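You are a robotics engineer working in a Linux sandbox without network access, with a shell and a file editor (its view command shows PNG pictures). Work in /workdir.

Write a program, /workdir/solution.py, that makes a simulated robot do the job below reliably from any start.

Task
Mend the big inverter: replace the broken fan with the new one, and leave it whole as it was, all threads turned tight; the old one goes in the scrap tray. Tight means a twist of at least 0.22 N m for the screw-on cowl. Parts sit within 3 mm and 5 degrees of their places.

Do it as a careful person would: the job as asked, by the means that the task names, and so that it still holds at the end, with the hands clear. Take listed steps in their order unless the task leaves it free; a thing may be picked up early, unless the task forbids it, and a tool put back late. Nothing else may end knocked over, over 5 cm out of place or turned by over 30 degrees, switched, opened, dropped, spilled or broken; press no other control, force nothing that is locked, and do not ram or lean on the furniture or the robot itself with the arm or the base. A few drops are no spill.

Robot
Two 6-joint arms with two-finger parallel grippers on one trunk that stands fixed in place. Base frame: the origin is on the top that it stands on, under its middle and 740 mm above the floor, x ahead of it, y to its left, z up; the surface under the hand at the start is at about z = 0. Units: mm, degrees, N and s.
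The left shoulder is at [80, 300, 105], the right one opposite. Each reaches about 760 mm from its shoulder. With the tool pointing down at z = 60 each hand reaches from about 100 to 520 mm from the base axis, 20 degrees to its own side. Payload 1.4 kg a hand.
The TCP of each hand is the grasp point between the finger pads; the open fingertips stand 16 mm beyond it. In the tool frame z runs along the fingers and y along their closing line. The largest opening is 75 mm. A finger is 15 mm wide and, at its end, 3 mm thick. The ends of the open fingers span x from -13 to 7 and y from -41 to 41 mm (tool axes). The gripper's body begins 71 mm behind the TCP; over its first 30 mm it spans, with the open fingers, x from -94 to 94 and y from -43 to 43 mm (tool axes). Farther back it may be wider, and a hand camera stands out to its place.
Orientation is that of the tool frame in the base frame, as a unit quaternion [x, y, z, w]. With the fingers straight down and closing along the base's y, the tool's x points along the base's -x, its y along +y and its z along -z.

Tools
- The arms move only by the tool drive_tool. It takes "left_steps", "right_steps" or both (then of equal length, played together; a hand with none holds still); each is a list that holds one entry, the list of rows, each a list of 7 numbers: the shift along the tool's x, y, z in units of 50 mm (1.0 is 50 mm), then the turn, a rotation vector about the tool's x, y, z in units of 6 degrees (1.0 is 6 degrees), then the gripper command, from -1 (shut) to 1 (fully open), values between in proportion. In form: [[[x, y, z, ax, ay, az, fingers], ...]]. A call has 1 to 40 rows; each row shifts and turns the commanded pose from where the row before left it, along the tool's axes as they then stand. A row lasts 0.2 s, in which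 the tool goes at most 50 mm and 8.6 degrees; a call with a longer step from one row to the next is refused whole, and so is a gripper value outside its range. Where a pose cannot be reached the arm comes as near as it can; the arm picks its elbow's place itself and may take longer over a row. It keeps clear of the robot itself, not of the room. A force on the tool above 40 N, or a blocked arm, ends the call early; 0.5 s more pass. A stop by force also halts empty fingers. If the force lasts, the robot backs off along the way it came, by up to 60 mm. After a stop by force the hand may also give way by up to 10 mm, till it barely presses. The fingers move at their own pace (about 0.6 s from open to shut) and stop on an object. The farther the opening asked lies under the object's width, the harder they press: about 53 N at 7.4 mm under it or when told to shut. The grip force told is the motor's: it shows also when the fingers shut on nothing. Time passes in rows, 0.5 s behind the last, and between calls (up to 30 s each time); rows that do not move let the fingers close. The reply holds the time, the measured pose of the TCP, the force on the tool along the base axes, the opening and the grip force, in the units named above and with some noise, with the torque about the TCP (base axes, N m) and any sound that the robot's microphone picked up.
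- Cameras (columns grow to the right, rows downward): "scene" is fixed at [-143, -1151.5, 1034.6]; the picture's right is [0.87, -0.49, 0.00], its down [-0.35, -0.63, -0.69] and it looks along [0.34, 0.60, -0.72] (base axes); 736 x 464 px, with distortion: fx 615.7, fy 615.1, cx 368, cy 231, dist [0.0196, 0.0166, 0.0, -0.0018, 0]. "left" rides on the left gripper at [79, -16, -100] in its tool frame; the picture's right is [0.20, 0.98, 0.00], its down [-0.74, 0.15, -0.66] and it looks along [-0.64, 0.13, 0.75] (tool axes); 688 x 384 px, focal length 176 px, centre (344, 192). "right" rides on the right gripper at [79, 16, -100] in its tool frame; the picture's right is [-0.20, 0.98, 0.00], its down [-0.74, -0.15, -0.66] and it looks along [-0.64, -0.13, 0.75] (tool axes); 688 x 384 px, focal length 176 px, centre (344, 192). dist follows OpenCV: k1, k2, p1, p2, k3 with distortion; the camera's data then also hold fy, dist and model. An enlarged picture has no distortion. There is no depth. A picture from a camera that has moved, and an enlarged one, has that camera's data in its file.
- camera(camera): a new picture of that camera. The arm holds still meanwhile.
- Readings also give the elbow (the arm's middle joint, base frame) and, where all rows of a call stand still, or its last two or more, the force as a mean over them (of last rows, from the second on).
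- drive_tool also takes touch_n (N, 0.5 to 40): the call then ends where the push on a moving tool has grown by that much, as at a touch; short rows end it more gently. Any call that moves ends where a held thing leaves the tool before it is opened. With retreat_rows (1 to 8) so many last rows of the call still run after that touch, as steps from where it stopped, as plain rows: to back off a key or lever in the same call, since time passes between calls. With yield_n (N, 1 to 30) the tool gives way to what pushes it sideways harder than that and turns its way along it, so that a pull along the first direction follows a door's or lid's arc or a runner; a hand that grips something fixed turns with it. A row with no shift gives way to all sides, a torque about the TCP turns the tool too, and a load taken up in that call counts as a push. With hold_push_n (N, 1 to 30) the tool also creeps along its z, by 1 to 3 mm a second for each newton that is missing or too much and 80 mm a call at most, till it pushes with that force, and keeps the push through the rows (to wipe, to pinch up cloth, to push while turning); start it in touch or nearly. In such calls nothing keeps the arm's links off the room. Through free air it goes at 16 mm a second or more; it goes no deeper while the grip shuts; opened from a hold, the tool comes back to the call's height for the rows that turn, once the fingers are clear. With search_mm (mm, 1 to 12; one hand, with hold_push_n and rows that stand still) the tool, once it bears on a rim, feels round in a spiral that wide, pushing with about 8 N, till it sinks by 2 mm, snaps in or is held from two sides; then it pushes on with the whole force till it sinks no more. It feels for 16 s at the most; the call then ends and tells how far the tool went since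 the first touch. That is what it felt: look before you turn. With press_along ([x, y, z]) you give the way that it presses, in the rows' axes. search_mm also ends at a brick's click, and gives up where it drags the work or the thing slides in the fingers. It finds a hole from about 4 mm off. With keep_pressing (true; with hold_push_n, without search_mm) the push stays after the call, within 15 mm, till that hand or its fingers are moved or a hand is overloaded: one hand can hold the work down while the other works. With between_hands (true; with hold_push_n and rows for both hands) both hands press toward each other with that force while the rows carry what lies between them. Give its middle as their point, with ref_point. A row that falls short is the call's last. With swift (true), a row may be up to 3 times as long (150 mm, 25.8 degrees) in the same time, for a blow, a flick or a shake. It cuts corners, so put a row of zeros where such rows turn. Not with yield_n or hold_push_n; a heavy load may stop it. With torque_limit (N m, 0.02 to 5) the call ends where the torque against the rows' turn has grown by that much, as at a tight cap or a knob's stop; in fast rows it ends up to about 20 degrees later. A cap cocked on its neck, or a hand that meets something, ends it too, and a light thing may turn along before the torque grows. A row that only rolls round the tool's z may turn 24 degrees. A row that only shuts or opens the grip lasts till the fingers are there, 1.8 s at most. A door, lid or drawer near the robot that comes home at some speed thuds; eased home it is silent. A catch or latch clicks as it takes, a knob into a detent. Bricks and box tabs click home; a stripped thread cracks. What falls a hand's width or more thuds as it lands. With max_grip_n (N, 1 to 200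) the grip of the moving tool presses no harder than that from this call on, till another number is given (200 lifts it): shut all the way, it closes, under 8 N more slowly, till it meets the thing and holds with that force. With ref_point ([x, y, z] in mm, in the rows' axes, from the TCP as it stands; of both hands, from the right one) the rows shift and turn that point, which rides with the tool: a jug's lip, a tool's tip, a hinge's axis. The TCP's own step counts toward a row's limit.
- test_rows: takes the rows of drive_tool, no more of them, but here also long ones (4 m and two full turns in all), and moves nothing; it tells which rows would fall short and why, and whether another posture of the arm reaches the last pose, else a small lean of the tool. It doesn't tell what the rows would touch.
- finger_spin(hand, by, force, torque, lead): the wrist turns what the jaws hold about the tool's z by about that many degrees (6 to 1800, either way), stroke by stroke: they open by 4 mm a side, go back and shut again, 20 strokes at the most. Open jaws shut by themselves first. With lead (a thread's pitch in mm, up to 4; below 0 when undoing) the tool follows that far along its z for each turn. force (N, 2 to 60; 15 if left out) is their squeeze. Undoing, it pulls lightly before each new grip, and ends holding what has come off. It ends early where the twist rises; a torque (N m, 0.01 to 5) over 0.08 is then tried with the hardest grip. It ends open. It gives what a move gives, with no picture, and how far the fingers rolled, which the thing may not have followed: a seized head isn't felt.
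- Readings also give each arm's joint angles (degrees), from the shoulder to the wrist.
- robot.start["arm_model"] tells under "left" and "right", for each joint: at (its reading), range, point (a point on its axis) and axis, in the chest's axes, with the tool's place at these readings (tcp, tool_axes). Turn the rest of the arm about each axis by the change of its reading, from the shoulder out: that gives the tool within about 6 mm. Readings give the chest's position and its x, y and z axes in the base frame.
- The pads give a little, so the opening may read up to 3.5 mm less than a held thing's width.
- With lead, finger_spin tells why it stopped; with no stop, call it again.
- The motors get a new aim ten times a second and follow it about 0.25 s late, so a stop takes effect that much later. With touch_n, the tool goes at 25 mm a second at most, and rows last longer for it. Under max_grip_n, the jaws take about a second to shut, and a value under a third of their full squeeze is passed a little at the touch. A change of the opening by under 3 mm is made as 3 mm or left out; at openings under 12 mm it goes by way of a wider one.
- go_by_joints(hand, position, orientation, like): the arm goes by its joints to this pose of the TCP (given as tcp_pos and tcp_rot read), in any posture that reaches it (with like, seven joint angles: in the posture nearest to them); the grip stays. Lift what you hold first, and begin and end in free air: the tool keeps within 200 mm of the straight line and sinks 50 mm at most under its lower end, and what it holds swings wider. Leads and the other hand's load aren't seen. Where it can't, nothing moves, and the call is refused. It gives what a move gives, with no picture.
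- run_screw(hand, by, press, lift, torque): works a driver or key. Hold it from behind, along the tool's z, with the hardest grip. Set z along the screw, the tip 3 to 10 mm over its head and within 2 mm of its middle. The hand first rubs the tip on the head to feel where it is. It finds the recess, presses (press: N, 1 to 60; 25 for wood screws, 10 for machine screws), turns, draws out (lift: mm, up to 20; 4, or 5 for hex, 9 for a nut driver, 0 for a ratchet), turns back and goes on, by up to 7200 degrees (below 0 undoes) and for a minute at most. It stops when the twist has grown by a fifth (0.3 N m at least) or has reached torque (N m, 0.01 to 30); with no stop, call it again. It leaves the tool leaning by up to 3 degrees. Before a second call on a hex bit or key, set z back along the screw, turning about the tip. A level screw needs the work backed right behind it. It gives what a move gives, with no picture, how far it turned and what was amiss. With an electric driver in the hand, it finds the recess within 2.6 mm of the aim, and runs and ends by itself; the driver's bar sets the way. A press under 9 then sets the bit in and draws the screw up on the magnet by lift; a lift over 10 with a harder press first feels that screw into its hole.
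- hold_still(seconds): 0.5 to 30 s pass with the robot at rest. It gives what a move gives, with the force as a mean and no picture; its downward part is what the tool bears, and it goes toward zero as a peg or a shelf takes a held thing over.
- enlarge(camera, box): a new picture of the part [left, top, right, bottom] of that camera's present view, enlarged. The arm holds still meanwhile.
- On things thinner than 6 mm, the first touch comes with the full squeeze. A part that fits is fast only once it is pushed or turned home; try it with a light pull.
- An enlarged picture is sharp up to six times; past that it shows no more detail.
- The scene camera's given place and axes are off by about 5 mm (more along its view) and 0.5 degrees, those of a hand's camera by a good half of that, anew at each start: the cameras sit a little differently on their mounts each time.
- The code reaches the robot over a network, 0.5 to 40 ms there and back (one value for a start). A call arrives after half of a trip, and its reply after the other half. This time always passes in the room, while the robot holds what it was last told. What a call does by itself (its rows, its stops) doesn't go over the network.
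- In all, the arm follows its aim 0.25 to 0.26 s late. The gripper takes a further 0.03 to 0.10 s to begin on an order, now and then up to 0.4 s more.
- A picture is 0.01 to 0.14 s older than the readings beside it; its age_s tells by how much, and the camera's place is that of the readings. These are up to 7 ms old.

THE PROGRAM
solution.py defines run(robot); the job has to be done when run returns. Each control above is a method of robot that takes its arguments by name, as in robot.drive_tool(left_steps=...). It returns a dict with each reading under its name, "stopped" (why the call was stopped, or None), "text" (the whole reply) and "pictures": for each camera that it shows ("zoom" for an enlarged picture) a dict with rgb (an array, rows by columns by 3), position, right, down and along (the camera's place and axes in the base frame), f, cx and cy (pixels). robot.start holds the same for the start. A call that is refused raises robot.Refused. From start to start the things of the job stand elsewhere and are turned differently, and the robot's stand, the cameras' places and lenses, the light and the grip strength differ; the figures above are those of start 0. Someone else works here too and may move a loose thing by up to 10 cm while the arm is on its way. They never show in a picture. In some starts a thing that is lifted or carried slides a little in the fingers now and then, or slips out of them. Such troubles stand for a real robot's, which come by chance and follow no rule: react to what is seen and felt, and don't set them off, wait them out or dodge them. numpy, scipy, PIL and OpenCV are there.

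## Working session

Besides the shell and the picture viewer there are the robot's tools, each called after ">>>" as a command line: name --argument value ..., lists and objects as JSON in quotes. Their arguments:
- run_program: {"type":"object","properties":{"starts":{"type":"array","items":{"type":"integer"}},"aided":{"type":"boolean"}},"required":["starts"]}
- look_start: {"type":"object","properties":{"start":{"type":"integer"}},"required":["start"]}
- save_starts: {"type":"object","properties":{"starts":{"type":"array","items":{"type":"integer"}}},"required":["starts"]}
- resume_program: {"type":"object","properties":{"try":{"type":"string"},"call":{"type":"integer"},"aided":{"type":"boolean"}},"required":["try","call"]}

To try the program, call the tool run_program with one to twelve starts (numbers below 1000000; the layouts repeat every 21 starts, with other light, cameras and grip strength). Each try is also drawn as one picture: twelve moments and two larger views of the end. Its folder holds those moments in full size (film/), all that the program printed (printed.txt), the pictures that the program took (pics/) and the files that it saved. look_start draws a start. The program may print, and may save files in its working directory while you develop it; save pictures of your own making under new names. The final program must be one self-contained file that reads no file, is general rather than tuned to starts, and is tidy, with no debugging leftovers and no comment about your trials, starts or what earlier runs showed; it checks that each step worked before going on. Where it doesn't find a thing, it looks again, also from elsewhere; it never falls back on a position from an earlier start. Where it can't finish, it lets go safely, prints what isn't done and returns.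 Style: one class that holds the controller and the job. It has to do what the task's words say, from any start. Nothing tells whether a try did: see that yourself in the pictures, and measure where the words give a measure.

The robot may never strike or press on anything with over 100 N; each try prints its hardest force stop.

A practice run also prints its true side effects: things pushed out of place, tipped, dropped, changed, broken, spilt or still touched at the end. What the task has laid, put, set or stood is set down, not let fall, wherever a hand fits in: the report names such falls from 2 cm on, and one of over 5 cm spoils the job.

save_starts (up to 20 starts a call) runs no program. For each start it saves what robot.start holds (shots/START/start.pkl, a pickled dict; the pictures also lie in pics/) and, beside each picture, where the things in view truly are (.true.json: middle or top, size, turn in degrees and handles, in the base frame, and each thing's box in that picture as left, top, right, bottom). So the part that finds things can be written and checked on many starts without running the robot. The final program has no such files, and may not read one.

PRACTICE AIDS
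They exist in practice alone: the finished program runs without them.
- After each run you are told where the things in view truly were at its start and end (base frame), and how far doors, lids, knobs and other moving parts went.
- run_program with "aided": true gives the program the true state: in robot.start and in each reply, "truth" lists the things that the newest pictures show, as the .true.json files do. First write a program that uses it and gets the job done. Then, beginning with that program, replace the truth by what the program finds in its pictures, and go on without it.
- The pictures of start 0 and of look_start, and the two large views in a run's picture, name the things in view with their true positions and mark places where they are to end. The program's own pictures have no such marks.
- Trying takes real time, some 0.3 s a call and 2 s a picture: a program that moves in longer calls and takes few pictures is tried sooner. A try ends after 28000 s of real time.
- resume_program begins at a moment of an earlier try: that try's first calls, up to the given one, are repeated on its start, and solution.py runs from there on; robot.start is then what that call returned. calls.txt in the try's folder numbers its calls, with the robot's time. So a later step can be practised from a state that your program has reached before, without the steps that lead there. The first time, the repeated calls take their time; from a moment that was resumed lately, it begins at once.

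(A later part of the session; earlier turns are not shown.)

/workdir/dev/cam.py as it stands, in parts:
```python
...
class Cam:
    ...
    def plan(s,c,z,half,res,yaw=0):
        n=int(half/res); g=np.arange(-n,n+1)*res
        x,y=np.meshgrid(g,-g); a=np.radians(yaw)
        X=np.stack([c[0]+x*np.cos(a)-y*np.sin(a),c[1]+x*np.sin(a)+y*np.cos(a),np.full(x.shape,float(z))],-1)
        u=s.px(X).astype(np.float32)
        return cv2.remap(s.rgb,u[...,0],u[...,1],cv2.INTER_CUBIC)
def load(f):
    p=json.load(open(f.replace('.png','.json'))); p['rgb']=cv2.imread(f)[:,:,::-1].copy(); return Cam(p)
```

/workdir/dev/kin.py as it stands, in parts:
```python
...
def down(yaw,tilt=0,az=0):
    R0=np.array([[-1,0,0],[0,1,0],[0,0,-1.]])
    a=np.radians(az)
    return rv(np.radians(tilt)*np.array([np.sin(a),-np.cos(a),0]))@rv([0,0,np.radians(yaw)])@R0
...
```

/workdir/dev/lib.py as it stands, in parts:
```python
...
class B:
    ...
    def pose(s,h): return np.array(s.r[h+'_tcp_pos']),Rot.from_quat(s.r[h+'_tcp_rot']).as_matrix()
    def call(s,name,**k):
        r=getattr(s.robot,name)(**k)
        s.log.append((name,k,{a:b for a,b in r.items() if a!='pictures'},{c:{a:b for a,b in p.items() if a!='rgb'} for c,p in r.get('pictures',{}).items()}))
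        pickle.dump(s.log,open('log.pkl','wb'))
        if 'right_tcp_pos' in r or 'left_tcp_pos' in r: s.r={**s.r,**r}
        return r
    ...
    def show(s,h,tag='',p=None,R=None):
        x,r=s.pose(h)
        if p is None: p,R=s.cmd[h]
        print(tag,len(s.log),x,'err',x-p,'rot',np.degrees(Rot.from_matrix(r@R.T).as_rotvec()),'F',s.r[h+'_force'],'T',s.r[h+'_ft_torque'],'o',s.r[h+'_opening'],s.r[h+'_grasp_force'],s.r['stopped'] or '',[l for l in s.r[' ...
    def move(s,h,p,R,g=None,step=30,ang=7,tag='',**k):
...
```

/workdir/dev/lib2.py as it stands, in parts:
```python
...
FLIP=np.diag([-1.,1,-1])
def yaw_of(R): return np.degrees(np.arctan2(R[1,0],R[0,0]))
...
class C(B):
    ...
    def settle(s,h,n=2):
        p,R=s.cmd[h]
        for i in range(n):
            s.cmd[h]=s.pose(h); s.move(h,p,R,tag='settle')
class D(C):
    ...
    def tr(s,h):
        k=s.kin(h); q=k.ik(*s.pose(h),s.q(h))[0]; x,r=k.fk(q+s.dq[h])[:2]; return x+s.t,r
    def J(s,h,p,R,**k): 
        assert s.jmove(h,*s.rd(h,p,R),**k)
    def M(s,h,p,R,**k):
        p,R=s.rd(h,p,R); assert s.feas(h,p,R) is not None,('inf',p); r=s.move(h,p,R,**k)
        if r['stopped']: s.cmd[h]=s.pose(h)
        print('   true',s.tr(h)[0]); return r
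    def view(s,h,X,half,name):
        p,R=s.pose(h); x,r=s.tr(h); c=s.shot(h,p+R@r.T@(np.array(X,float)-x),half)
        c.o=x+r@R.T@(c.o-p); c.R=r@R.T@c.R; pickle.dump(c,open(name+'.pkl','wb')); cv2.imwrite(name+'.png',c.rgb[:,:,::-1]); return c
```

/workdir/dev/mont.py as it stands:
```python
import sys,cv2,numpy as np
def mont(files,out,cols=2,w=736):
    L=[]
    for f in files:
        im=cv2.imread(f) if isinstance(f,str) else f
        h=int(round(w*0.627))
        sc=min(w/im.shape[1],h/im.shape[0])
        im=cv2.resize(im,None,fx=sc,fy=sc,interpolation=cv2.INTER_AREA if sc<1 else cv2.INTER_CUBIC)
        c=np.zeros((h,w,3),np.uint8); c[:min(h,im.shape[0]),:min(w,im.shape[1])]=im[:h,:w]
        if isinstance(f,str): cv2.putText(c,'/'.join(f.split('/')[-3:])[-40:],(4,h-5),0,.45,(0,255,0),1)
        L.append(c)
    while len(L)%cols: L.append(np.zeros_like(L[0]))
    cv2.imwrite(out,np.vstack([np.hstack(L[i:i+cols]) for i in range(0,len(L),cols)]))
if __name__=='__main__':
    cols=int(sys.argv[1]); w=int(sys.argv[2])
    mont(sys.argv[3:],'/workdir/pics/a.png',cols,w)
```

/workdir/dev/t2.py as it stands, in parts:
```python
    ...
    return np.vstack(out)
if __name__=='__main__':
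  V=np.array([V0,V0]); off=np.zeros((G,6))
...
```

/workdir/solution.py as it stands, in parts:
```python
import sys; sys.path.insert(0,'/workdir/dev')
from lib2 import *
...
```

```bash
cd /workdir; cat runs/014_start8/log.txt | cut -c1-170; R=runs/014_start8; python3 dev/mont.py 3 600 $R/g?.png $R/p?.png $R/n?.png
```

```text
 1 [ 258.  -207.4  130. ] err [-1.1 -0.8 -0.1] rot [-0.4  0.5  1.1] F [2.9, 0.6, 1.4] T [0.0, 0.04, -0.02] o 44.9 0.0  
settle 2 [ 259.3 -207.3  129.4] err [ 0.2 -0.7 -0.7] rot [-0.1  0.2  0.8] F [-1.4, -0.1, -1.3] T [-0.02, 0.03, 0.02] o 35.0 0.1  
settle 3 [ 259.8 -205.5  130.3] err [0.7 1.1 0.2] rot [-0.  -0.1  0.3] F [-2.5, -2.7, -2.1] T [-0.01, 0.02, 0.03] o 35.0 0.0  
 4 [ 260.  -206.5  102.8] err [1.2 0.3 1.7] rot [ 0.2 -0.3 -0.3] F [-0.3, 0.5, 1.6] T [-0.05, 0.01, 0.01] o 35.0 0.0  
   true [ 253.6 -196.4  102.8]
settle 5 [ 259.1 -206.1  100.2] err [ 0.3  0.7 -0.9] rot [ 0.1 -0.2  0.2] F [1.3, -0.2, 1.6] T [-0.01, 0.02, 0.05] o 35.0 0.0  
settle 6 [ 259.  -206.1  100.3] err [ 0.2  0.7 -0.8] rot [-0.  -0.3  0.2] F [-0.2, -1.7, 0.4] T [-0.02, 0.02, 0.04] o 35.0 0.0  
 8 [ 259.6 -206.4  100.4] err [ 0.8  0.4 -0.7] rot [-0.2  0.  -0. ] F [-1.6, -1.7, -0.2] T [0.07, -0.1, 0.04] o 11.6 23.4  
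 9 [ 259.7 -206.1  102.8] err [ 0.9  0.7 -1.3] rot [-0.2  0.  -0. ] F [-2.3, -1.4, -2.8] T [-0.02, -0.01, 0.05] o 11.6 31.1  ['heard: pop']
   true [ 253.2 -195.9  102.6]
 10 [ 259.7 -206.1  105.4] err [ 0.8  0.6 -1.7] rot [-0.1 -0.1 -0. ] F [-2.2, -1.8, -3.2] T [0.05, -0.02, 0.06] o 11.6 30.2  
   true [ 253.2 -196.   105.3]
 11 [ 259.7 -205.8  107.7] err [ 0.8  0.9 -2.4] rot [-0.2  0.  -0. ] F [-0.8, -0.7, -3.9] T [-0.01, -0.05, 0.05] o 11.6 30.3  
   true [ 253.2 -195.7  107.5]
 12 [ 259.6 -205.6  111.7] err [ 0.7  1.1 -2.4] rot [-0.2  0.  -0. ] F [-0.8, -0.6, -3.1] T [0.02, -0.04, 0.04] o 11.6 30.8  
   true [ 253.  -195.5  111.5]
 13 [ 259.7 -205.5  118. ] err [ 0.7  1.2 -2.1] rot [-0.2  0.  -0. ] F [0.0, -1.1, -3.4] T [0.03, 0.02, 0.03] o 11.6 30.3  
   true [ 253.1 -195.4  117.8]
 14 [ 259.8 -205.5  128.1] err [ 0.7  1.1 -2. ] rot [-0.2  0.  -0.1] F [0.2, -0.2, -3.1] T [0.0, -0.04, 0.0] o 11.6 29.9  
   true [ 253.1 -195.5  127.9]
 15 [ 259.3 -205.8  147. ] err [ 0.1  0.7 -3.1] rot [-0.2  0.  -0. ] F [-0.8, -0.8, -4.0] T [-0.01, -0.04, 0.04] o 11.6 31.1  
   true [ 252.5 -195.9  146.8]
 17 [ 259.5 -204.4  174.2] err [0.1 2.1 0.4] rot [0.8 0.2 0.1] F [0.7, -1.5, -2.8] T [0.09, 0.0, 0.05] o 11.6 30.6  
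 18 [ 376.5 -398.6  172.1] err [-5.1 -1.9  4.3] rot [-0.3  0.5  0.9] F [-5.2, 1.2, -3.5] T [0.06, 0.04, 0.03] o 11.6 30.1  
 20 [ 440.5 -465.9   91.7] err [ 2.9 -5.3  0.5] rot [-0.6 -1.3 -0.8] F [-6.4, 2.3, -3.1] T [-0.05, 0.01, 0.03] o 11.6 30.4  
 21 [ 441.5 -464.2   52.8] err [ 4.4 -3.8 21.6] rot [-0.4 -0.8 -1. ] F [-8.7, 2.3, -2.2] T [-0.02, -0.03, 0.04] o 11.6 30.9 stopped in row 17 (right hand): the force on t
   true [ 439.2 -470.9   51.9]
 22 [ 440.6 -463.9   52.3] err [-0.9  0.3 -0.5] rot [ 0.1  0.1 -0.1] F [3.5, -1.1, 1.9] T [-0.01, 0.06, 0.05] o 37.4 0.1  
 23 [ 438.1 -461.6   87. ] err [ 0.5 -1.  -4.1] rot [-0.1 -0.  -0.9] F [-0.9, -0.1, -2.4] T [-0.02, -0.03, -0.06] o 37.4 0.0  
   true [ 435.5 -468.1   85.8]
 25 [ 378.  -395.1  189.1] err [-3.6  1.4  2.6] rot [0.7 1.  1.2] F [3.4, -1.4, 3.8] T [0.05, 0.05, 0.11] o 75.1 0.1  
 26 [ 263.5 -206.   175.8] err [ 7.1 -0.3 -2.3] rot [-0.4 -1.4  0.2] F [2.5, 0.5, 1.3] T [-0.04, -0.07, 0.04] o 75.1 0.1  
 27 [ 292.  -191.4  145. ] err [-4.  -1.3 -0.8] rot [-0.2  0.3 -1.1] F [-4.1, -0.6, -2.7] T [-0.03, -0.04, -0.02] o 75.1 0.1  
 29 [ 262.7 -247.7  137.7] err [1.4 0.7 0.5] rot [-0.  -0.2  1.6] F [2.3, 1.1, 1.9] T [0.02, -0.02, 0.03] o 75.1 0.0  
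 31 [ 251.4 -159.9  140.6] err [ 0.3 -1.5 -0. ] rot [-0.1  0.4 -2.8] F [-3.0, -2.9, -2.8] T [-0.04, 0.0, -0.03] o 75.1 0.0  
 33 [ 262.5 -202.4  149.6] err [ 3.3  4.1 -0.5] rot [ 0.7 -0.4  0.2] F [2.1, 2.0, 1.8] T [0.03, -0.01, -0.07] o 75.1 0.1  
infeasible [ 252.4 -202.2  146.5]
skip p5
 35 [ 254.3 -208.   177.5] err [-2.1 -2.3 -0.6] rot [-0.6  1.   2.6] F [0.9, 0.4, -1.1] T [0.0, 0.06, 0.02] o 75.1 0.1  
infeasible [417.2   6.9 116.8]
skip n1
infeasible [440.4  25.7  73.1]
skip n2
 36 [454.9  36.6  84.3] err [ 8.4 -4.8  8.1] rot [ 0.2 -1.  -0.8] F [-1.0, -1.0, 1.5] T [-0.04, 0.05, 0.03] o 75.1 0.0  
```

View /workdir/pics/a.png

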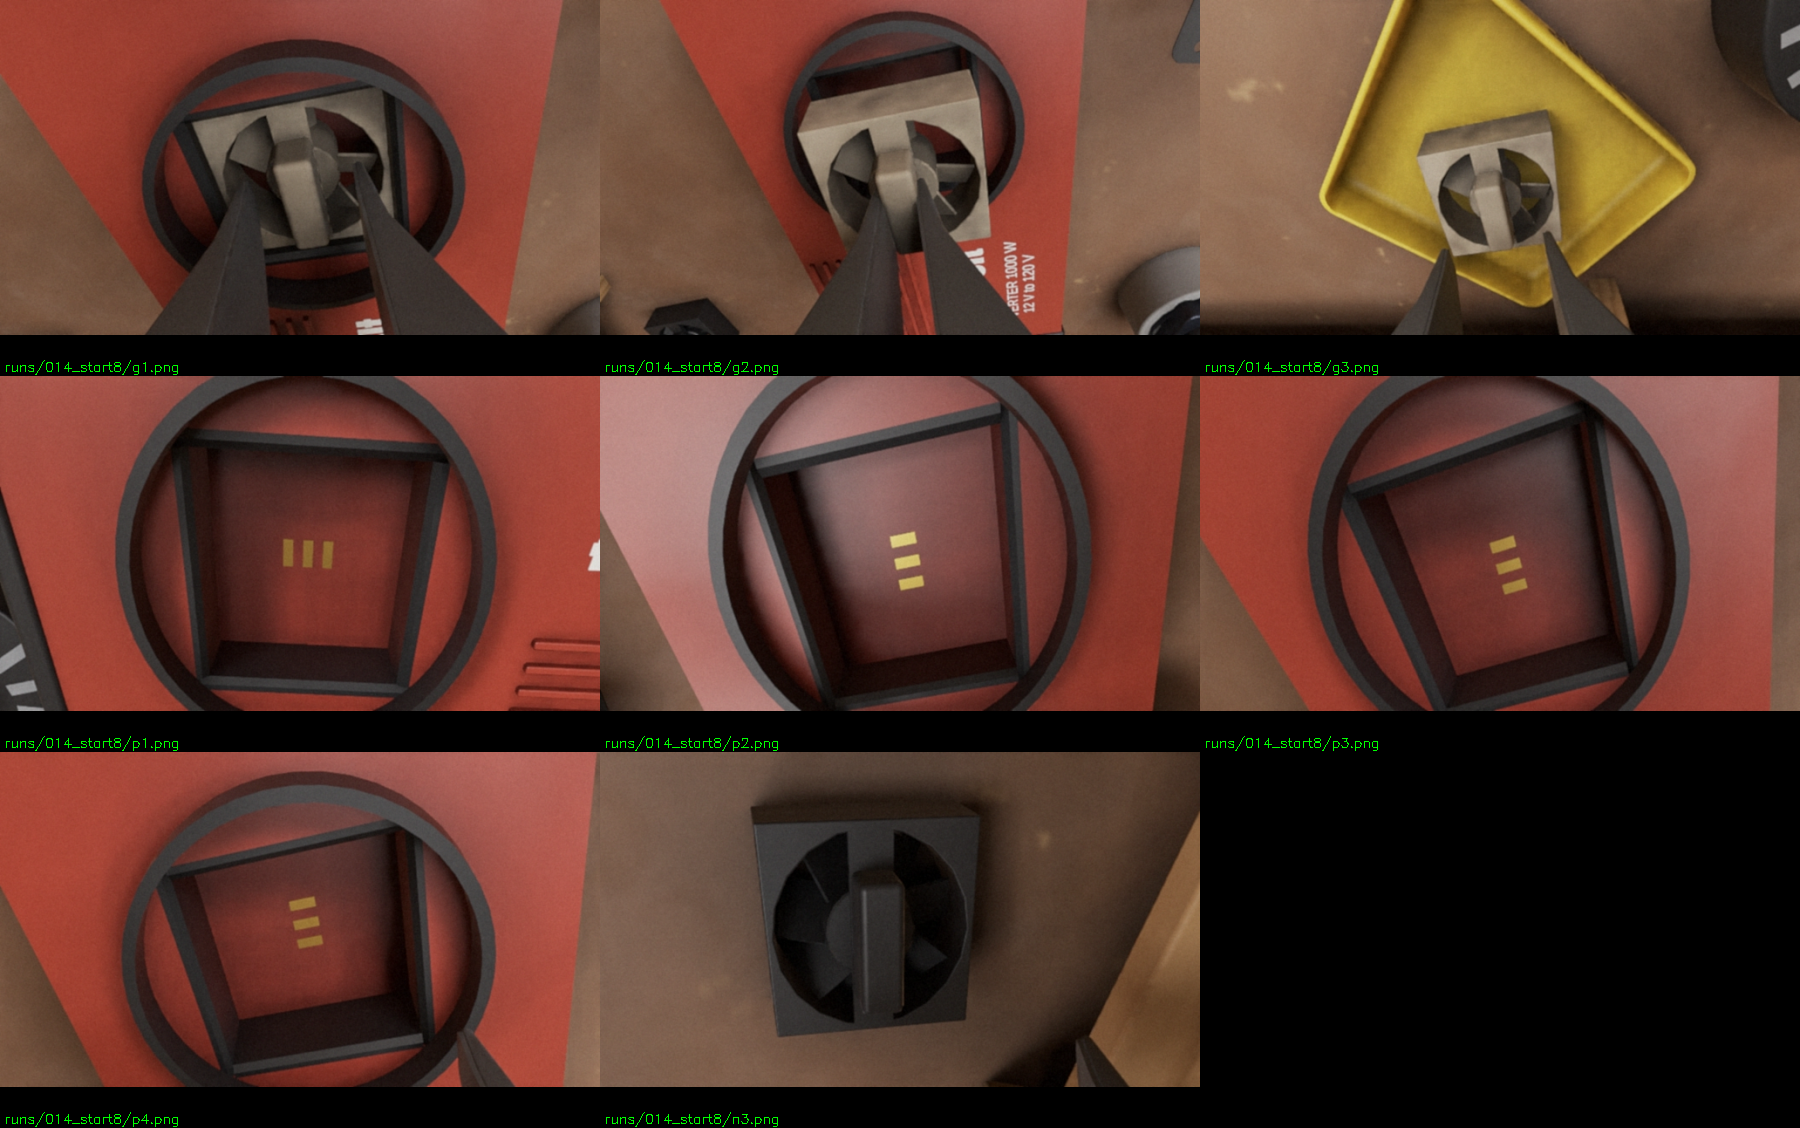

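```bash
cd /workdir
python3 - <<'E'
import json,glob,pickle,numpy as np
for s in range(21):
    T={}
    for f in glob.glob(f'shots/{s}/pics/*.true.json'):
        d=json.load(open(f))
        for t in (d if isinstance(d,list) else d.get('things',d)):
            T[t['name']]=t
    i=T['big inverter']; f=T.get('new fan'); c=T.get('screw-on cowl'); t=T.get('scrap tray')
    g=lambda t:(t['centre'][:2],t['yaw']) if t else None
    rel=lambda t: np.round(np.array([[np.cos(a),np.sin(a)],[-np.sin(a),np.cos(a)]])@(np.array(t['centre'][:2])-i['centre'][:2])) if t else None
    a=np.radians(i['yaw'])
    print(s,g(i),'cowl',g(c),'fan',g(f),'d',f and round((f['yaw']-i['yaw']+180)%360-180),rel(f),'tray',g(t),rel(t),[k for k in T if k not in('big inverter','new fan','screw-on cowl','scrap tray','leaflet','mend scrap')], T.get('leaflet',{}).get('centre'))
E
```

```text
0 ([292.0, -315.0], -123.0) cowl ([267.0, -353.0], -123.0) fan ([253.0, -46.0], -151.0) d -28 [-204. -179.] tray ([198.0, -585.0], -67.0) [278.  68.] [] [644.0, -352.0, 203.0]
1 ([332.0, -179.0], -110.0) cowl ([317.0, -221.0], -107.0) fan ([148.0, 126.0], -136.0) d -26 [-224. -277.] tray ([344.0, -570.0], -99.0) [363. 145.] [] [655.0, -217.0, 203.0]
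2 ([338.0, -162.0], -58.0) cowl ([362.0, -200.0], -58.0) fan ([451.0, 57.0], 173.0) d -129 [-126.  212.] tray ([431.0, -522.0], -104.0) [ 355. -112.] [] [650.0, -243.0, 203.0]
3 ([300.0, -354.0], -75.0) cowl ([312.0, -397.0], -75.0) fan ([349.0, -87.0], 113.0) d -172 [-245.  116.] tray ([235.0, -614.0], -82.0) [ 234. -130.] [] None
4 ([324.0, -163.0], -51.0) cowl ([352.0, -197.0], -51.0) fan ([132.0, 170.0], -113.0) d -62 [-380.   60.] tray ([334.0, -570.0], -99.0) [ 323. -248.] [] [654.0, -164.0, 203.0]
5 ([356.0, -313.0], -137.0) cowl ([323.0, -344.0], -129.0) fan ([307.0, -90.0], 26.0) d 163 [-116. -197.] tray ([273.0, -618.0], -114.0) [269. 166.] [] [648.0, -319.0, 203.0]
6 ([344.0, -263.0], -73.0) cowl ([357.0, -306.0], -73.0) fan ([334.0, -36.0], -41.0) d 32 [-220.   57.] tray ([256.0, -532.0], -81.0) [ 232. -163.] [] [658.0, -331.0, 203.0]
7 ([323.0, -196.0], -158.0) cowl ([282.0, -213.0], -154.0) fan ([133.0, 89.0], -63.0) d 95 [  69. -335.] tray ([210.0, -457.0], -124.0) [203. 200.] [] [657.0, -190.0, 203.0]
8 ([243.0, -153.0], -78.0) cowl ([252.0, -197.0], -77.0) fan ([460.0, 61.0], -74.0) d 4 [-164.  257.] tray ([435.0, -467.0], -127.0) [347. 123.] [] [658.0, -163.0, 203.0]
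9 ([344.0, -149.0], -96.0) cowl ([339.0, -194.0], -88.0) fan ([99.0, 9.0], 87.0) d -177 [-132. -260.] tray ([297.0, -566.0], -53.0) [420.  -3.] [] [645.0, -235.0, 203.0]
10 ([277.0, -156.0], -162.0) cowl ([234.0, -170.0], -162.0) fan ([299.0, 188.0], -85.0) d 77 [-127. -320.] tray ([422.0, -478.0], -72.0) [-38. 351.] [] [646.0, -137.0, 203.0]
11 ([402.0, 321.0], -89.0) cowl ([403.0, 276.0], -89.0) fan ([190.0, 200.0], 48.0) d 137 [ 117. -214.] tray ([414.0, -150.0], -72.0) [471.   4.] [] None
12 ([359.0, -201.0], -92.0) cowl ([358.0, -246.0], -92.0) fan ([121.0, -170.0], 103.0) d -165 [ -23. -239.] tray ([296.0, -593.0], -76.0) [394. -49.] [] None
13 ([280.0, -311.0], -124.0) cowl ([255.0, -348.0], -124.0) fan ([309.0, -71.0], -132.0) d -8 [-215. -110.] tray ([227.0, -573.0], -55.0) [247. 103.] [] [649.0, -361.0, 203.0]
14 ([358.0, -151.0], -91.0) cowl ([358.0, -196.0], -91.0) fan ([298.0, 196.0], 77.0) d 168 [-346.  -66.] tray ([365.0, -539.0], -119.0) [388.  14.] [] [657.0, -87.0, 203.0]
15 ([422.0, -299.0], -94.0) cowl ([420.0, -344.0], -94.0) fan ([396.0, -97.0], -176.0) d -82 [-200.  -40.] tray ([225.0, -608.0], -117.0) [ 322. -175.] [] None
16 ([339.0, 321.0], -53.0) cowl ([366.0, 285.0], -53.0) fan ([314.0, 627.0], -174.0) d -121 [-259.  164.] tray ([307.0, -79.0], -75.0) [ 300. -266.] [] [645.0, 218.0, 203.0]
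17 ([362.0, -145.0], -111.0) cowl ([346.0, -187.0], -111.0) fan ([376.0, 176.0], 48.0) d 159 [-305. -102.] tray ([333.0, -451.0], -124.0) [296.  83.] [] [654.0, -52.0, 203.0]
18 ([298.0, -240.0], -133.0) cowl ([267.0, -273.0], -133.0) fan ([181.0, -28.0], 113.0) d -114 [ -75. -230.] tray ([229.0, -643.0], -109.0) [342. 224.] [] [633.0, -240.0, 203.0]
19 ([375.0, -279.0], -94.0) cowl ([372.0, -324.0], -94.0) fan ([174.0, -92.0], 16.0) d 110 [-173. -214.] tray ([294.0, -622.0], -53.0) [348. -57.] [] [647.0, -354.0, 203.0]
20 ([364.0, -264.0], -90.0) cowl ([364.0, -309.0], -23.0) fan ([261.0, -74.0], 36.0) d 126 [-190. -103.] tray ([311.0, -551.0], -91.0) [287. -53.] [] [641.0, -268.0, 203.0]
```

```bash
cd /workdir; cat > dev/pl.py <<'E'
import sys,pickle; sys.path.insert(0,'/workdir/dev')
from cam import *; from mont import mont
def pl(f,c,z,half,yaw,gam=.55):
    cam=pickle.load(open(f,'rb')); res=half/300; im=cam.plan(c,z,half,res,yaw); im=np.ascontiguousarray((255*(im/255.)**gam).astype(np.uint8)[:,:,::-1]); n=im.shape[0]//2
    for k in range(-int(half//10),int(half//10)+1):
        for j in range(-int(half//10),int(half//10)+1):
            cv2.circle(im,(int(round(n+k*10/res)),int(round(n+j*10/res))),1+(k==0 or j==0),(0,255,0),-1)
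    cv2.putText(im,f'{f[-7:]} z={z}',(4,16),0,.5,(255,255,0),1)
    return im[:600,:600]
if __name__=='__main__':
    c=(252.4,-196.6)
    L=[pl(f'/workdir/runs/014_start8/{n}.pkl',c,z,60,-78) for z in (86,) for n in ('p1','p2','p3')]+[pl(f'/workdir/runs/013_start8/{n}.pkl',c,z,60,-78) for n,z in (('p1',80),('p3',80),('f2',103))]
    cv2.imwrite('/workdir/pics/a.png',np.vstack([np.hstack(L[:3]),np.hstack(L[3:])]))
E
python3 dev/pl.py; sed -n 108,114p runs/014_start8/calls.txt
```

```text
108 163.8 s drive_tool
109 165.0 s drive_tool
110 166.5 s drive_tool
111 169.2 s drive_tool
112 169.3 s enlarge
113 170.0 s drive_tool
114 172.5 s drive_tool
```

View /workdir/pics/a.png

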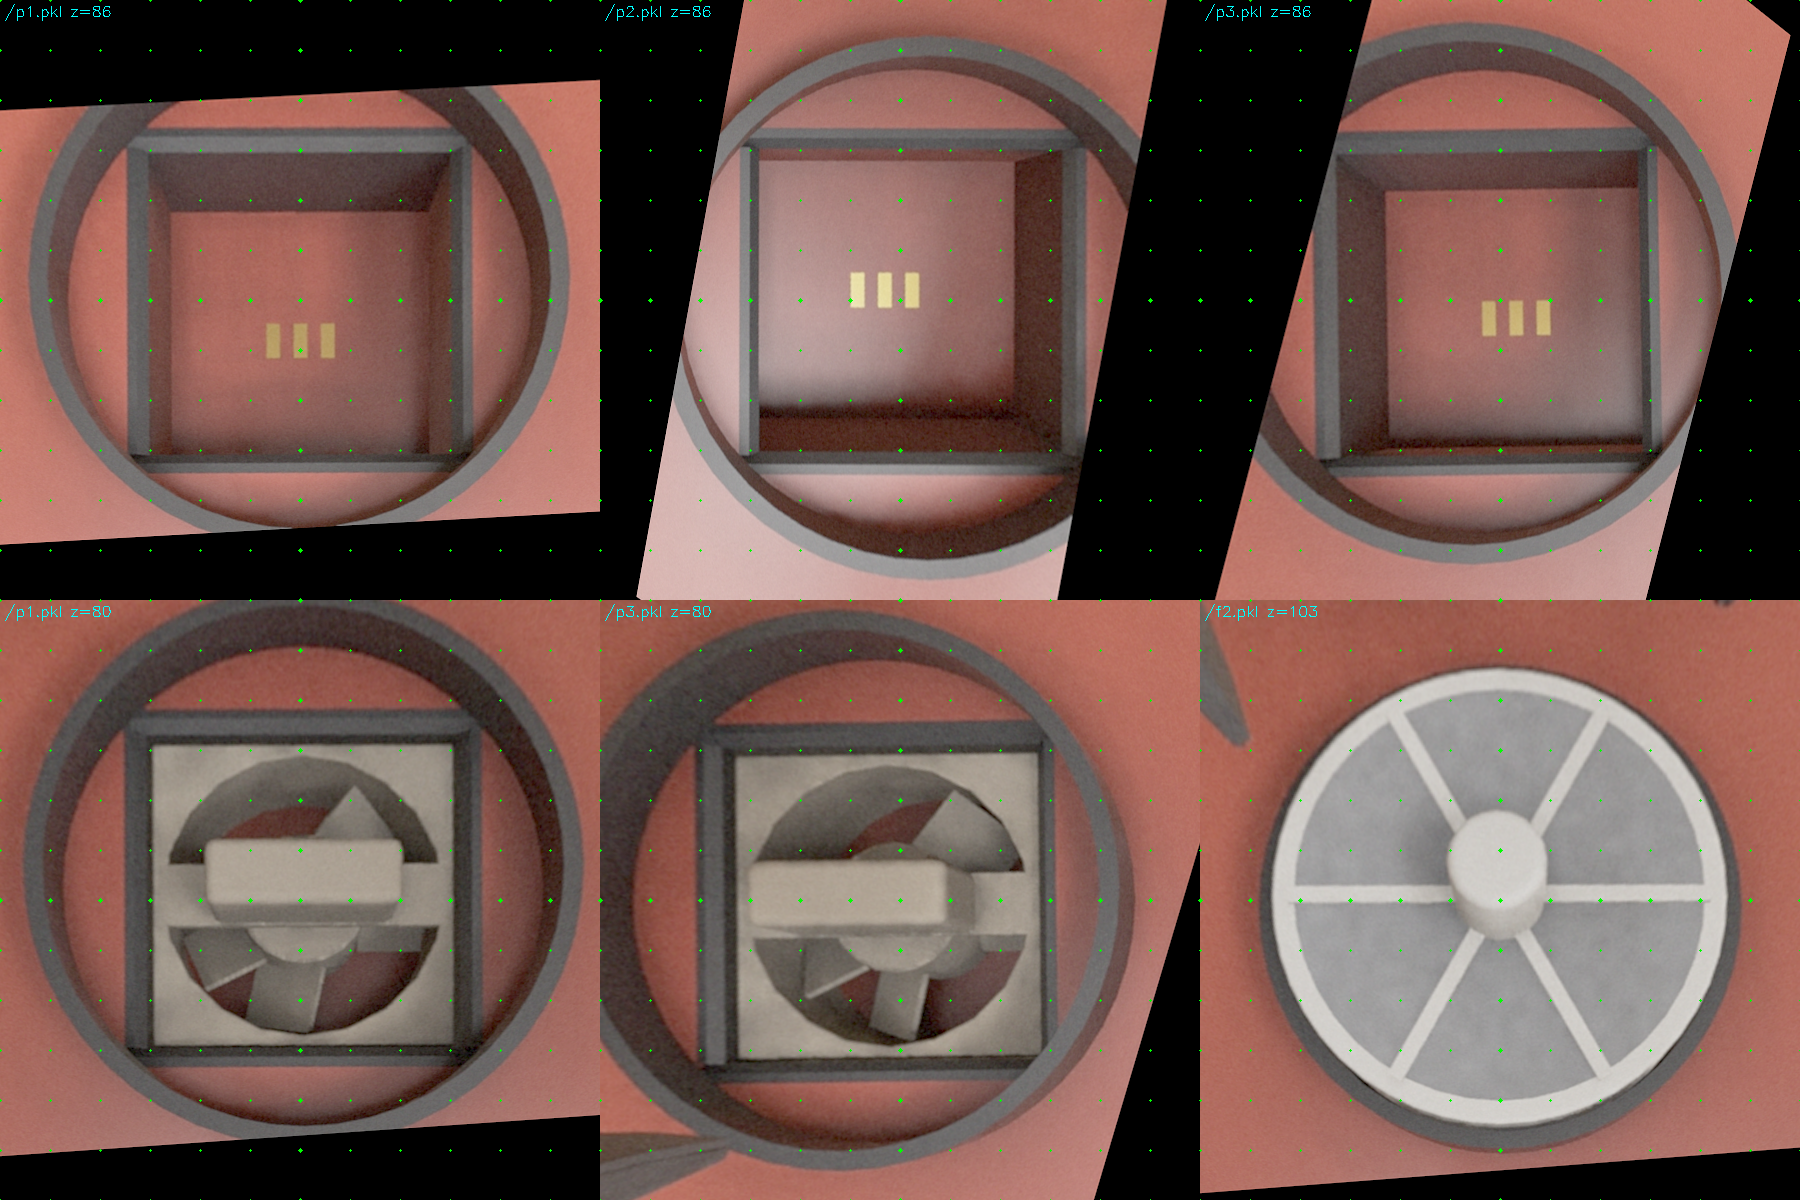

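```bash
cd /workdir; cat > solution.py <<'E'
import sys; sys.path.insert(0,'/workdir/dev')
from lib2 import *
def run(robot):
    b=D(robot); h='right'; b.g[h]=-1; b.off[h]=np.array([-5.7,-.6,2.4])
    c=np.array([253.,-196.2,0])
    def ins(yaw,dx=0,dy=0,dyaw=0):
        print('=====',yaw,dx,dy,dyaw)
        R=down(yaw+dyaw,0,28); p=c+[dx,dy,0]
        b.J(h,p+[0,0,138],R); b.settle(h)
        r=b.M(h,p+[0,0,92],R,step=2,touch_n=8); print(r['stopped'])
        r=b.call('drive_tool',right_steps=[[[0,0,0,0,0,0,-1]]*8],hold_push_n=15); b.cmd[h]=b.pose(h); b.show(h,'push'); print(b.tr(h)[0],yaw_of(b.tr(h)[1]@FLIP),[l for l in r['text'].split('\n') if not l.startswith(('left','right','chest','time','truth'))])
        p,R=b.tr(h)
        b.M(h,p+[0,0,6],R,step=2)
        b.M(h,[*p[:2],138],R,step=5)
    ins(102); ins(12); ins(-78); ins(102,2.5,0); ins(102,0,-2.5); ins(102,0,0,5);ins(102,4,4)
E
```

```text
(no output)
```

>>> resume_program --try "014_start8" --call 112 --aided true

```text
start 8: the program crashed; ended at 212 s after 21 calls; force stops 0; side effects: mend fan old is still touched; picture: runs/015_start8/film.png
truly, at the start (base frame, mm): big inverter middle [243.0, -153.0, 49.0], turned -78.0 degrees; new fan middle [460.0, 61.0, 21.0], turned -74.0 degrees; screw-on cowl middle [252.0, -197.0, 118.0], turned -77.0 degrees; mend scrap top [435.0, -467.0, 4.0], turned -127.0 degrees; scrap tray middle [435.0, -467.0, 15.0], turned -127.0 degrees; leaflet middle [658.0, -163.0, 203.0], turned -92.0 degrees
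truly, at the end (base frame, mm): big inverter middle [243.0, -153.0, 49.0], turned -78.0 degrees; dust filter middle [227.0, -417.0, 17.0], turned -140.0 degrees; new fan middle [460.0, 61.0, 21.0], turned -74.0 degrees; screw-on cowl middle [354.0, -331.0, 32.0], turned -9.0 degrees; broken fan middle [253.0, -197.0, 108.0], turned 102.0 degrees; mend scrap top [435.0, -467.0, 4.0], turned -127.0 degrees; scrap tray middle [435.0, -467.0, 15.0], turned -127.0 degrees; leaflet middle [658.0, -163.0, 203.0], turned -92.0 degrees
```

```bash
cd /workdir; grep -v '^settle' runs/015_start8/log.txt | sed 's/stopped in row/STOP/; s/(right hand): the force on the tool changed by as much as was asked//' | cut -c1-260
```

```text
===== 102 0 0 0
 1 [ 257.8 -208.1  141.2] err [-1.9 -2.   3.1] rot [-0.2  0.4 -0.5] F [2.0, 2.6, 1.2] T [-0.08, 0.01, -0.02] o 11.6 30.9  
 4 [ 259.9 -206.5  101.2] err [ 0.6 -0.1  9.1] rot [ 0.   0.1 -0.1] F [-3.3, -1.5, 0.6] T [0.03, -0.04, -0.05] o 11.6 30.6 STOP 22 ; the commanded pose now lies on the row's line, as far along as the tool got 
   true [ 253.5 -196.4  101.1]
STOP 22 ; the commanded pose now lies on the row's line, as far along as the tool got
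push 5 [ 259.7 -207.    99.5] err [0. 0. 0.] rot [0. 0. 0.] F [-1.9, 2.5, 14.4] T [0.1, 0.01, -0.03] o 11.6 31.0  ['heard: snap']
[ 253.3 -196.8   99.5] 101.99229321655055 ['heard: snap']
 6 [ 259.8 -206.7  100.2] err [ 0.1  0.3 -5.3] rot [-0.1  0.2 -0. ] F [-4.8, -1.4, -3.6] T [-0.02, -0.19, 0.01] o 11.6 30.8  
   true [ 253.4 -196.6  100.1]
 7 [ 261.7 -205.5  130.9] err [ 1.7  1.3 -7.1] rot [ 0.2  0.1 -0. ] F [-0.5, 0.1, -3.9] T [0.01, -0.04, -0.02] o 11.6 31.0  ['heard: pop']
   true [ 255.1 -195.6  131. ]
===== 12 0 0 0
 8 [ 256.5 -204.4  140.8] err [0.4 0.5 2. ] rot [ 0.5 -0.1  1.8] F [-3.2, -1.3, -2.7] T [0.03, 0.01, 0.05] o 11.6 30.1  
 11 [ 254.  -205.2  101.8] err [-1.6 -0.1  9. ] rot [-0.2  0.2 -0.6] F [-0.3, -2.0, 2.4] T [-0.03, -0.17, 0.0] o 11.6 30.3 STOP 21 ; the commanded pose now lies on the row's line, as far along as the tool got 
   true [ 251.3 -196.3  100.9]
STOP 21 ; the commanded pose now lies on the row's line, as far along as the tool got
push 12 [ 254.3 -205.2   99.6] err [0. 0. 0.] rot [0. 0. 0.] F [-0.4, -0.2, 14.0] T [0.17, -0.52, 0.04] o 11.6 30.6  ['heard: snap']
[ 251.6 -196.3   98.8] 11.359997272187554 ['heard: snap']
 13 [ 254.  -205.   100.4] err [-0.4  0.2 -5.2] rot [-0.   0.3  0.1] F [-4.9, -2.1, -1.0] T [0.12, -0.32, 0.01] o 11.6 30.6  
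   true [ 251.3 -196.1   99.5]
 14 [ 255.2 -204.7  133. ] err [ 0.6  0.3 -5.7] rot [-0.2  0.3  0.1] F [-1.2, -1.0, -3.4] T [0.07, -0.01, 0.03] o 11.6 30.3  ['heard: pop']
   true [ 252.2 -195.9  132.1]
===== -78 0 0 0
 15 [ 253.2 -203.   136. ] err [ 0.2 -1.2  1.5] rot [-0.4 -0.3  1.3] F [1.8, 2.0, 1.2] T [0.02, -0.04, 0.05] o 11.6 30.7  
 18 [ 251.6 -200.9   97.6] err [-0.9  1.1  9.1] rot [ 0.4 -0.1 -0.6] F [-1.6, -0.4, 1.3] T [-0.15, -0.02, 0.0] o 11.6 30.6 STOP 21 ; the commanded pose now lies on the row's line, as far along as the tool got 
   true [ 252.  -195.2  101.3]
STOP 21 ; the commanded pose now lies on the row's line, as far along as the tool got
push 19 [ 251.8 -200.6   95.4] err [0. 0. 0.] rot [0. 0. 0.] F [-1.7, -1.8, 16.2] T [-0.33, -0.23, -0.05] o 11.6 30.6  ['heard: snap']
[ 252.2 -194.9   99. ] -78.55672452485769 ['heard: snap']
 20 [ 251.7 -200.3   96.2] err [-0.2  0.3 -5.2] rot [ 0.1  0.1 -0. ] F [-3.5, -1.8, -2.9] T [0.03, -0.18, 0.01] o 11.6 30.8  
   true [ 252.1 -194.6   99.8]
 21 [ 252.  -199.1  128.4] err [-0.2  1.4 -5.9] rot [-0.   0.2  0.3] F [-0.5, -1.1, -2.4] T [0.03, -0.02, 0.08] o 11.6 30.4  ['heard: pop']
   true [ 252.1 -193.4  132. ]
===== 102 2.5 0 0
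infeasible [ 262.1 -206.   138.1]
Traceback (most recent call last):

  File "<frozen runpy>", line 203, in _run_module_as_main

  File "<frozen runpy>", line 88, in _run_code


  File "solution.py", line 15, in run
    ins(102); ins(12); ins(-78); ins(102,2.5,0); ins(102,0,-2.5); ins(102,0,0,5);ins(102,4,4)
                                 ~~~^^^^^^^^^^^

  File "solution.py", line 9, in ins
    b.J(h,p+[0,0,138],R); b.settle(h)
    ~~~^^^^^^^^^^^^^^^^^

  File "/workdir/dev/lib2.py", line 69, in J
    assert s.jmove(h,*s.rd(h,p,R),**k)
           ~~~~~~~^^^^^^^^^^^^^^^^^^^^

AssertionError
```

```bash
cd /workdir
cat > solution.py <<'E'
import sys; sys.path.insert(0,'/workdir/dev')
from lib2 import *
def run(robot):
    b=D(robot); h='right'; b.g[h]=-1; b.off[h]=np.array([-5.7,-.6,2.4])
    c=np.array([253.,-196.2,0])
    def push(n=15,**k):
        r=b.call('drive_tool',right_steps=[[[0,0,0,0,0,0,b.g[h]]]*8],hold_push_n=n,**k); b.cmd[h]=b.pose(h); b.show(h,'push'); print('   true',b.tr(h)[0],yaw_of(b.tr(h)[1]@FLIP),r['stopped'],[l for l in r['text'].split('\n') if not l.startswith(('left','right','chest','time','truth'))])
    def ins(yaw,dx=0,dy=0,dyaw=0,out=True):
        print('=====',yaw,dx,dy,dyaw)
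        R=down(yaw+dyaw,0,28); p=c+[dx,dy,0]
        b.J(h,p+[0,0,138],R); b.settle(h)
        r=b.M(h,p+[0,0,92],R,step=2,touch_n=8)
        push()
        p,R=b.tr(h)
        if out: b.M(h,[*p[:2],145],R,step=3)
    ins(-78,2.5,0); ins(-78,0,-2.5); ins(-78,0,0,5); ins(-78,4,3); ins(-78,out=False)
    b.move(h,*b.cmd[h],g=0); b.settle(h)
    b.M(h,c+[0,0,140],down(-78),step=10)
    b.J(h,c+[0,0,180],down(28,10,28))
    b.J(h,[227,-417,170],down(-35,10,-35))
    f=np.array([227,-417,0.])
    b.J(h,f+[0,0,75],down(-35,10,-35)); b.settle(h)
    b.M(h,f+[0,0,38],down(-35,10,-35),step=5); b.settle(h)
    b.move(h,*b.cmd[h],g=-1,max_grip_n=25)
    b.M(h,f+[0,0,75],down(-35,10,-35),step=5)
    b.J(h,f+[0,0,170],down(-35,10,-35))
    b.J(h,c+[0,0,170],down(28,10,28))
    R=down(28,10,28)
    for dx,dy in ((0,0),(1.5,0),(0,3),(-4,0),(0,0)):
        print('=====filter',dx,dy)
        p=c+[dx,dy,0]
        b.M(h,p+[0,0,143],R,step=5); b.settle(h)
        b.M(h,p+[0,0,115],R,step=2,touch_n=5)
        if b.tr(h)[0][2]>127: push(8,search_mm=6,press_along=list(b.pose(h)[1].T@[0,0,-1.]))
        b.view(h,c+[0,0,100],60,'f%d%d'%(dx,dy))
        if (dx,dy)!=(0,0) or len(b.log)<75: b.M(h,[*b.tr(h)[0][:2],150],R,step=3)
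E
```

```text
(no output)
```

>>> resume_program --try "015_start8" --call 133 --aided true

```text
start 8: the program ran to its end; ended at 362 s after 76 calls; force stops 0; side effects: mend filter is still touched; picture: runs/016_start8/film.png
truly, at the start (base frame, mm): big inverter middle [243.0, -153.0, 49.0], turned -78.0 degrees; new fan middle [460.0, 61.0, 21.0], turned -74.0 degrees; screw-on cowl middle [252.0, -197.0, 118.0], turned -77.0 degrees; mend scrap top [435.0, -467.0, 4.0], turned -127.0 degrees; scrap tray middle [435.0, -467.0, 15.0], turned -127.0 degrees; leaflet middle [658.0, -163.0, 203.0], turned -92.0 degrees
truly, at the end (base frame, mm): big inverter middle [243.0, -153.0, 49.0], turned -78.0 degrees; dust filter middle [254.0, -197.0, 107.0], turned -75.0 degrees; new fan middle [460.0, 61.0, 21.0], turned -74.0 degrees; screw-on cowl middle [354.0, -331.0, 32.0], turned -9.0 degrees; mend scrap top [435.0, -467.0, 4.0], turned -127.0 degrees; scrap tray middle [435.0, -467.0, 15.0], turned -127.0 degrees; leaflet middle [658.0, -163.0, 203.0], turned -92.0 degrees
```

```bash
cd /workdir; grep -v '^settle' runs/016_start8/log.txt | sed 's/stopped in row/STOP/; s/(right hand): the force on the tool changed by as much as was asked.*//; s/rot \[[^]]*\]//' | cut -c1-460
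```

```text
===== -78 2.5 0 0
 1 [ 255.9 -200.7  135.6] err [0.5 1.1 1.1]  F [-2.7, 0.6, -3.0] T [0.01, -0.05, -0.03] o 11.6 30.3  
 4 [ 252.  -200.3   97.4] err [-3.   1.6  8.9]  F [-3.0, -2.0, -0.1] T [0.09, -0.05, -0.02] o 11.6 30.6 STOP 22 
   true [ 252.4 -194.5  100.8]
push 5 [ 252.  -201.2   95.3] err [0. 0. 0.]  F [-0.5, -1.6, 16.3] T [-0.09, -0.29, -0.05] o 11.6 30.9  ['heard: snap']
   true [ 252.5 -195.5   98.8] -77.66884210202859 None ['heard: snap']
 6 [ 253.4 -200.4  135.6] err [ 1.   0.7 -5.9]  F [-2.2, -0.3, -3.3] T [0.04, 0.0, 0.04] o 11.6 30.7  ['heard: pop']
   true [ 253.4 -194.6  139. ]
===== -78 0 -2.5 0
 7 [ 253.5 -204.1  135.6] err [0.6 0.1 1.1]  F [3.1, 1.2, 1.0] T [0.01, -0.04, -0.01] o 11.6 30.5  
 10 [ 251.7 -201.7   97.2] err [-0.7  2.6  8.7]  F [-1.8, -0.3, -0.1] T [-0.02, -0.01, 0.01] o 11.6 30.3 STOP 22 
   true [ 252.1 -196.1  100.9]
push 11 [ 251.9 -201.2   94.7] err [0. 0. 0.]  F [1.1, -0.6, 18.4] T [-0.2, -0.17, -0.02] o 11.6 30.2  ['heard: snap']
   true [ 252.4 -195.7   98.5] -78.19981051402293 None ['heard: snap']
 12 [ 253.7 -202.1  135.6] err [ 1.4 -1.  -5.6]  F [-2.7, -1.3, -3.6] T [0.05, -0.04, 0.04] o 11.6 30.6  ['heard: pop']
   true [ 253.8 -196.6  139.3]
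===== -78 0 0 5
 13 [ 253.9 -201.5  135. ] err [0.9 0.4 0.2]  F [-3.2, -1.0, -4.2] T [0.03, -0.02, -0.05] o 11.6 30.7  
 16 [ 250.5 -202.4  126.7] err [-2.  -0.3 37.9]  F [-2.9, -1.7, -3.3] T [0.04, -0.03, 0.01] o 11.6 30.4 STOP 7 
   true [ 250.6 -196.6  129.8]
push 17 [ 251.1 -202.2  122.4] err [0. 0. 0.]  F [3.1, -1.4, 18.0] T [-0.04, 0.26, 0.01] o 11.6 32.3  
   true [ 251.2 -196.5  125.8] -72.67228378380553 None []
 18 [ 252.3 -202.2  135.1] err [ 1.  -0.1 -6.5]  F [-2.7, -0.7, -3.7] T [0.02, -0.02, 0.01] o 11.6 31.1  
   true [ 252.3 -196.4  138.4]
===== -78 4 3 0
 19 [ 255.5 -199.6  135.2] err [-1.5 -0.7  0.7]  F [-2.1, -1.6, -2.8] T [0.04, 0.03, 0.03] o 11.6 31.5  
 22 [ 253.2 -200.3  120.5] err [-3.3 -1.2 32. ]  F [-3.5, -1.7, -3.3] T [0.04, -0.01, 0.01] o 11.6 31.5 STOP 10 
   true [ 253.4 -194.5  123.7]
push 23 [ 251.6 -200.4   93.5] err [0. 0. 0.]  F [-0.8, -1.7, 18.0] T [-0.26, -0.2, 0.0] o 11.6 31.0  ['heard: snap']
   true [ 252.  -194.6   96.9] -78.74248621481422 None ['heard: snap']
 24 [ 252.1 -200.8  135.8] err [ 0.  -0.5 -5.8]  F [-1.9, -0.3, -3.0] T [0.08, -0.03, -0.02] o 11.6 30.6  ['heard: pop']
   true [ 252.1 -195.1  139.1]
===== -78 0 0 0
 25 [ 251.5 -202.   134.7] err [-1.5 -0.2  0.2]  F [2.3, 1.7, 2.3] T [0.04, 0.03, -0.04] o 11.6 30.7  
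 28 [ 251.9 -201.1   96.2] err [-0.6  0.9  7.7]  F [-2.7, -0.9, 0.6] T [-0.01, 0.03, -0.02] o 11.6 30.4 STOP 22 
   true [ 252.3 -195.3   99.8]
push 29 [ 252.  -200.5   93.9] err [0. 0. 0.]  F [0.2, -2.0, 17.6] T [-0.18, -0.08, -0.05] o 11.6 30.4  ['heard: snap']
   true [ 252.4 -194.7   97.6] -77.66434842371973 None ['heard: snap']
 30 [ 259.1 -198.9   92.8] err [ 7.1  1.6 -1.1]  F [0.6, -1.1, 11.4] T [-0.09, 0.04, 0.0] o 37.1 0.2  
 33 [ 245.7 -203.3  133.6] err [-7.3 -1.5 -2.8]  F [-2.5, -1.5, -2.8] T [0.02, -0.03, -0.02] o 37.4 0.0  
   true [ 245.7 -197.5  136.3]
 34 [ 253.2 -205.9  178.4] err [-3.8 -0.6  0.3]  F [-1.7, -1.9, -3.1] T [-0.04, 0.04, -0.05] o 37.4 0.0  
 35 [ 234.1 -408.2  168.2] err [5.6 0.7 0.3]  F [-0.8, 0.8, -0.9] T [0.01, 0.04, -0.02] o 37.4 0.1  
 36 [ 225.9 -407.1   72.9] err [-1.8  1.3  0. ]  F [2.2, -1.0, 1.5] T [0.01, 0.05, 0.04] o 37.4 0.1  
 39 [ 228.  -408.1   36.9] err [0.6 0.1 0.9]  F [0.0, 0.6, 2.3] T [0.0, 0.05, 0.05] o 37.4 0.0  
   true [ 227.6 -416.9   38.9]
 42 [ 228.2 -408.6   35.4] err [ 0.8 -0.4 -0.6]  F [-3.9, 2.0, -0.3] T [-0.04, -0.02, -0.05] o 16.7 25.1  
 43 [ 230.2 -409.1   71.2] err [ 2.5 -0.7 -1.6]  F [-0.4, 0.3, -3.2] T [-0.05, 0.0, 0.0] o 16.7 25.7  
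   true [ 229.5 -417.7   73.5]
 44 [ 230.8 -410.6  168.5] err [ 2.3 -1.7  0.6]  F [-1.7, 2.1, -3.4] T [-0.07, -0.03, -0.06] o 16.7 25.2  
 45 [ 249.8 -203.8  170. ] err [-7.1  1.6  2. ]  F [-2.7, -1.2, -2.4] T [-0.04, -0.03, 0.06] o 16.7 25.5  
=====filter 0 0
 46 [ 249.  -204.5  143.3] err [-7.7  1.   2.3]  F [3.1, 2.3, 1.5] T [-0.04, 0.03, 0.0] o 16.7 25.2  
   true [ 245.2 -195.   145.1]
 49 [ 256.7 -205.7  119.9] err [ 0.3 -0.1  6.9]  F [-4.4, -1.3, -0.3] T [0.07, -0.14, -0.01] o 16.7 25.1 STOP 13 
   true [ 253.3 -196.4  122. ]
 51 [ 259.1 -204.3  147.9] err [ 2.1  1.3 -0.1]  F [-3.0, -3.0, -3.1] T [0.08, -0.02, -0.01] o 16.7 25.0  
   true [ 255.4 -195.1  150.1]
=====filter 1.5 0
 52 [ 257.6 -205.2  141.9] err [-0.5  0.2  0.9]  F [0.8, -0.3, 1.9] T [0.02, 0.09, 0.01] o 16.7 25.2  
   true [ 253.9 -195.9  143.9]
 55 [ 258.  -206.2  120.3] err [ 0.1 -0.6  7.3]  F [-4.0, -0.9, -3.4] T [0.0, -0.11, -0.01] o 16.7 25.2 STOP 13 
   true [ 254.6 -196.9  122.1]
 57 [ 260.3 -203.9  146.7] err [ 2.1  2.2 -1.3]  F [-0.4, -0.7, -4.2] T [0.01, 0.0, 0.04] o 16.7 25.8  
   true [ 256.6 -194.7  149. ]
=====filter 0 3
 58 [ 256.8 -202.4  141.4] err [0.  0.2 0.4]  F [4.0, 0.3, 1.6] T [0.03, 0.04, 0.06] o 16.7 26.1  
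   true [ 253.  -192.9  143.5]
 61 [ 256.9 -203.1  132.5] err [ 0.4 -0.3 19.5]  F [-3.4, -1.3, -2.1] T [0.02, -0.07, -0.02] o 16.7 25.5 STOP 7 
   true [ 253.2 -193.7  134.5]
push 62 [ 256.9 -201.7  130.2] err [0. 0. 0.]  F [-2.0, -1.6, 6.5] T [0.05, 0.02, -0.08] o 16.7 26.7  
   true [ 253.5 -192.5  131.3] 25.384892247614278 None ['the right tool went since the first touch: [0.6, -0.6, -2.6]']
 64 [ 269.7 -190.9  143.1] err [12.4 11.  -4.9]  F [-0.5, 0.8, -2.1] T [0.01, 0.02, -0.09] o 16.7 25.9  
   true [ 266.1 -181.6  146.3]
=====filter -4 0
 65 [ 264.4 -194.2  137.6] err [11.6 11.4 -3.3]  F [2.9, 2.1, 2.0] T [0.0, 0.08, -0.02] o 16.7 26.2  
   true [ 260.8 -184.9  140.8]
 68 [ 250.1 -208.5  133.9] err [-2.4 -2.7 21. ]  F [-3.5, -1.2, -2.7] T [0.05, -0.02, -0.02] o 16.7 25.5 STOP 7 
   true [ 246.4 -199.   135.6]
push 69 [ 249.1 -209.7  129.4] err [0. 0. 0.]  F [4.2, 3.0, 10.3] T [-0.17, -0.03, 0.01] o 16.7 25.9  
   true [ 245.7 -200.7  132.6] 28.07870061672207 None ['the right tool went since the first touch: [0.1, -0.1, -0.9]']
 71 [ 240.1 -217.8  145.6] err [-9.4 -7.8 -2.3]  F [-2.7, -2.2, -3.4] T [0.07, -0.01, 0.07] o 16.7 26.4  
   true [ 236.2 -208.4  146.7]
=====filter 0 0
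 72 [ 245.  -215.   140.3] err [-11.7  -9.5  -0.7]  F [0.6, -1.3, 1.8] T [0.01, 0.08, 0.07] o 16.7 26.0  
   true [ 241.2 -205.6  141.2]
 75 [ 257.8 -204.2  123. ] err [ 1.4  1.4 10. ]  F [-3.2, -2.0, -3.0] T [-0.03, -0.04, -0.02] o 16.7 25.4 STOP 12 
   true [ 254.3 -194.8  125.2]
```

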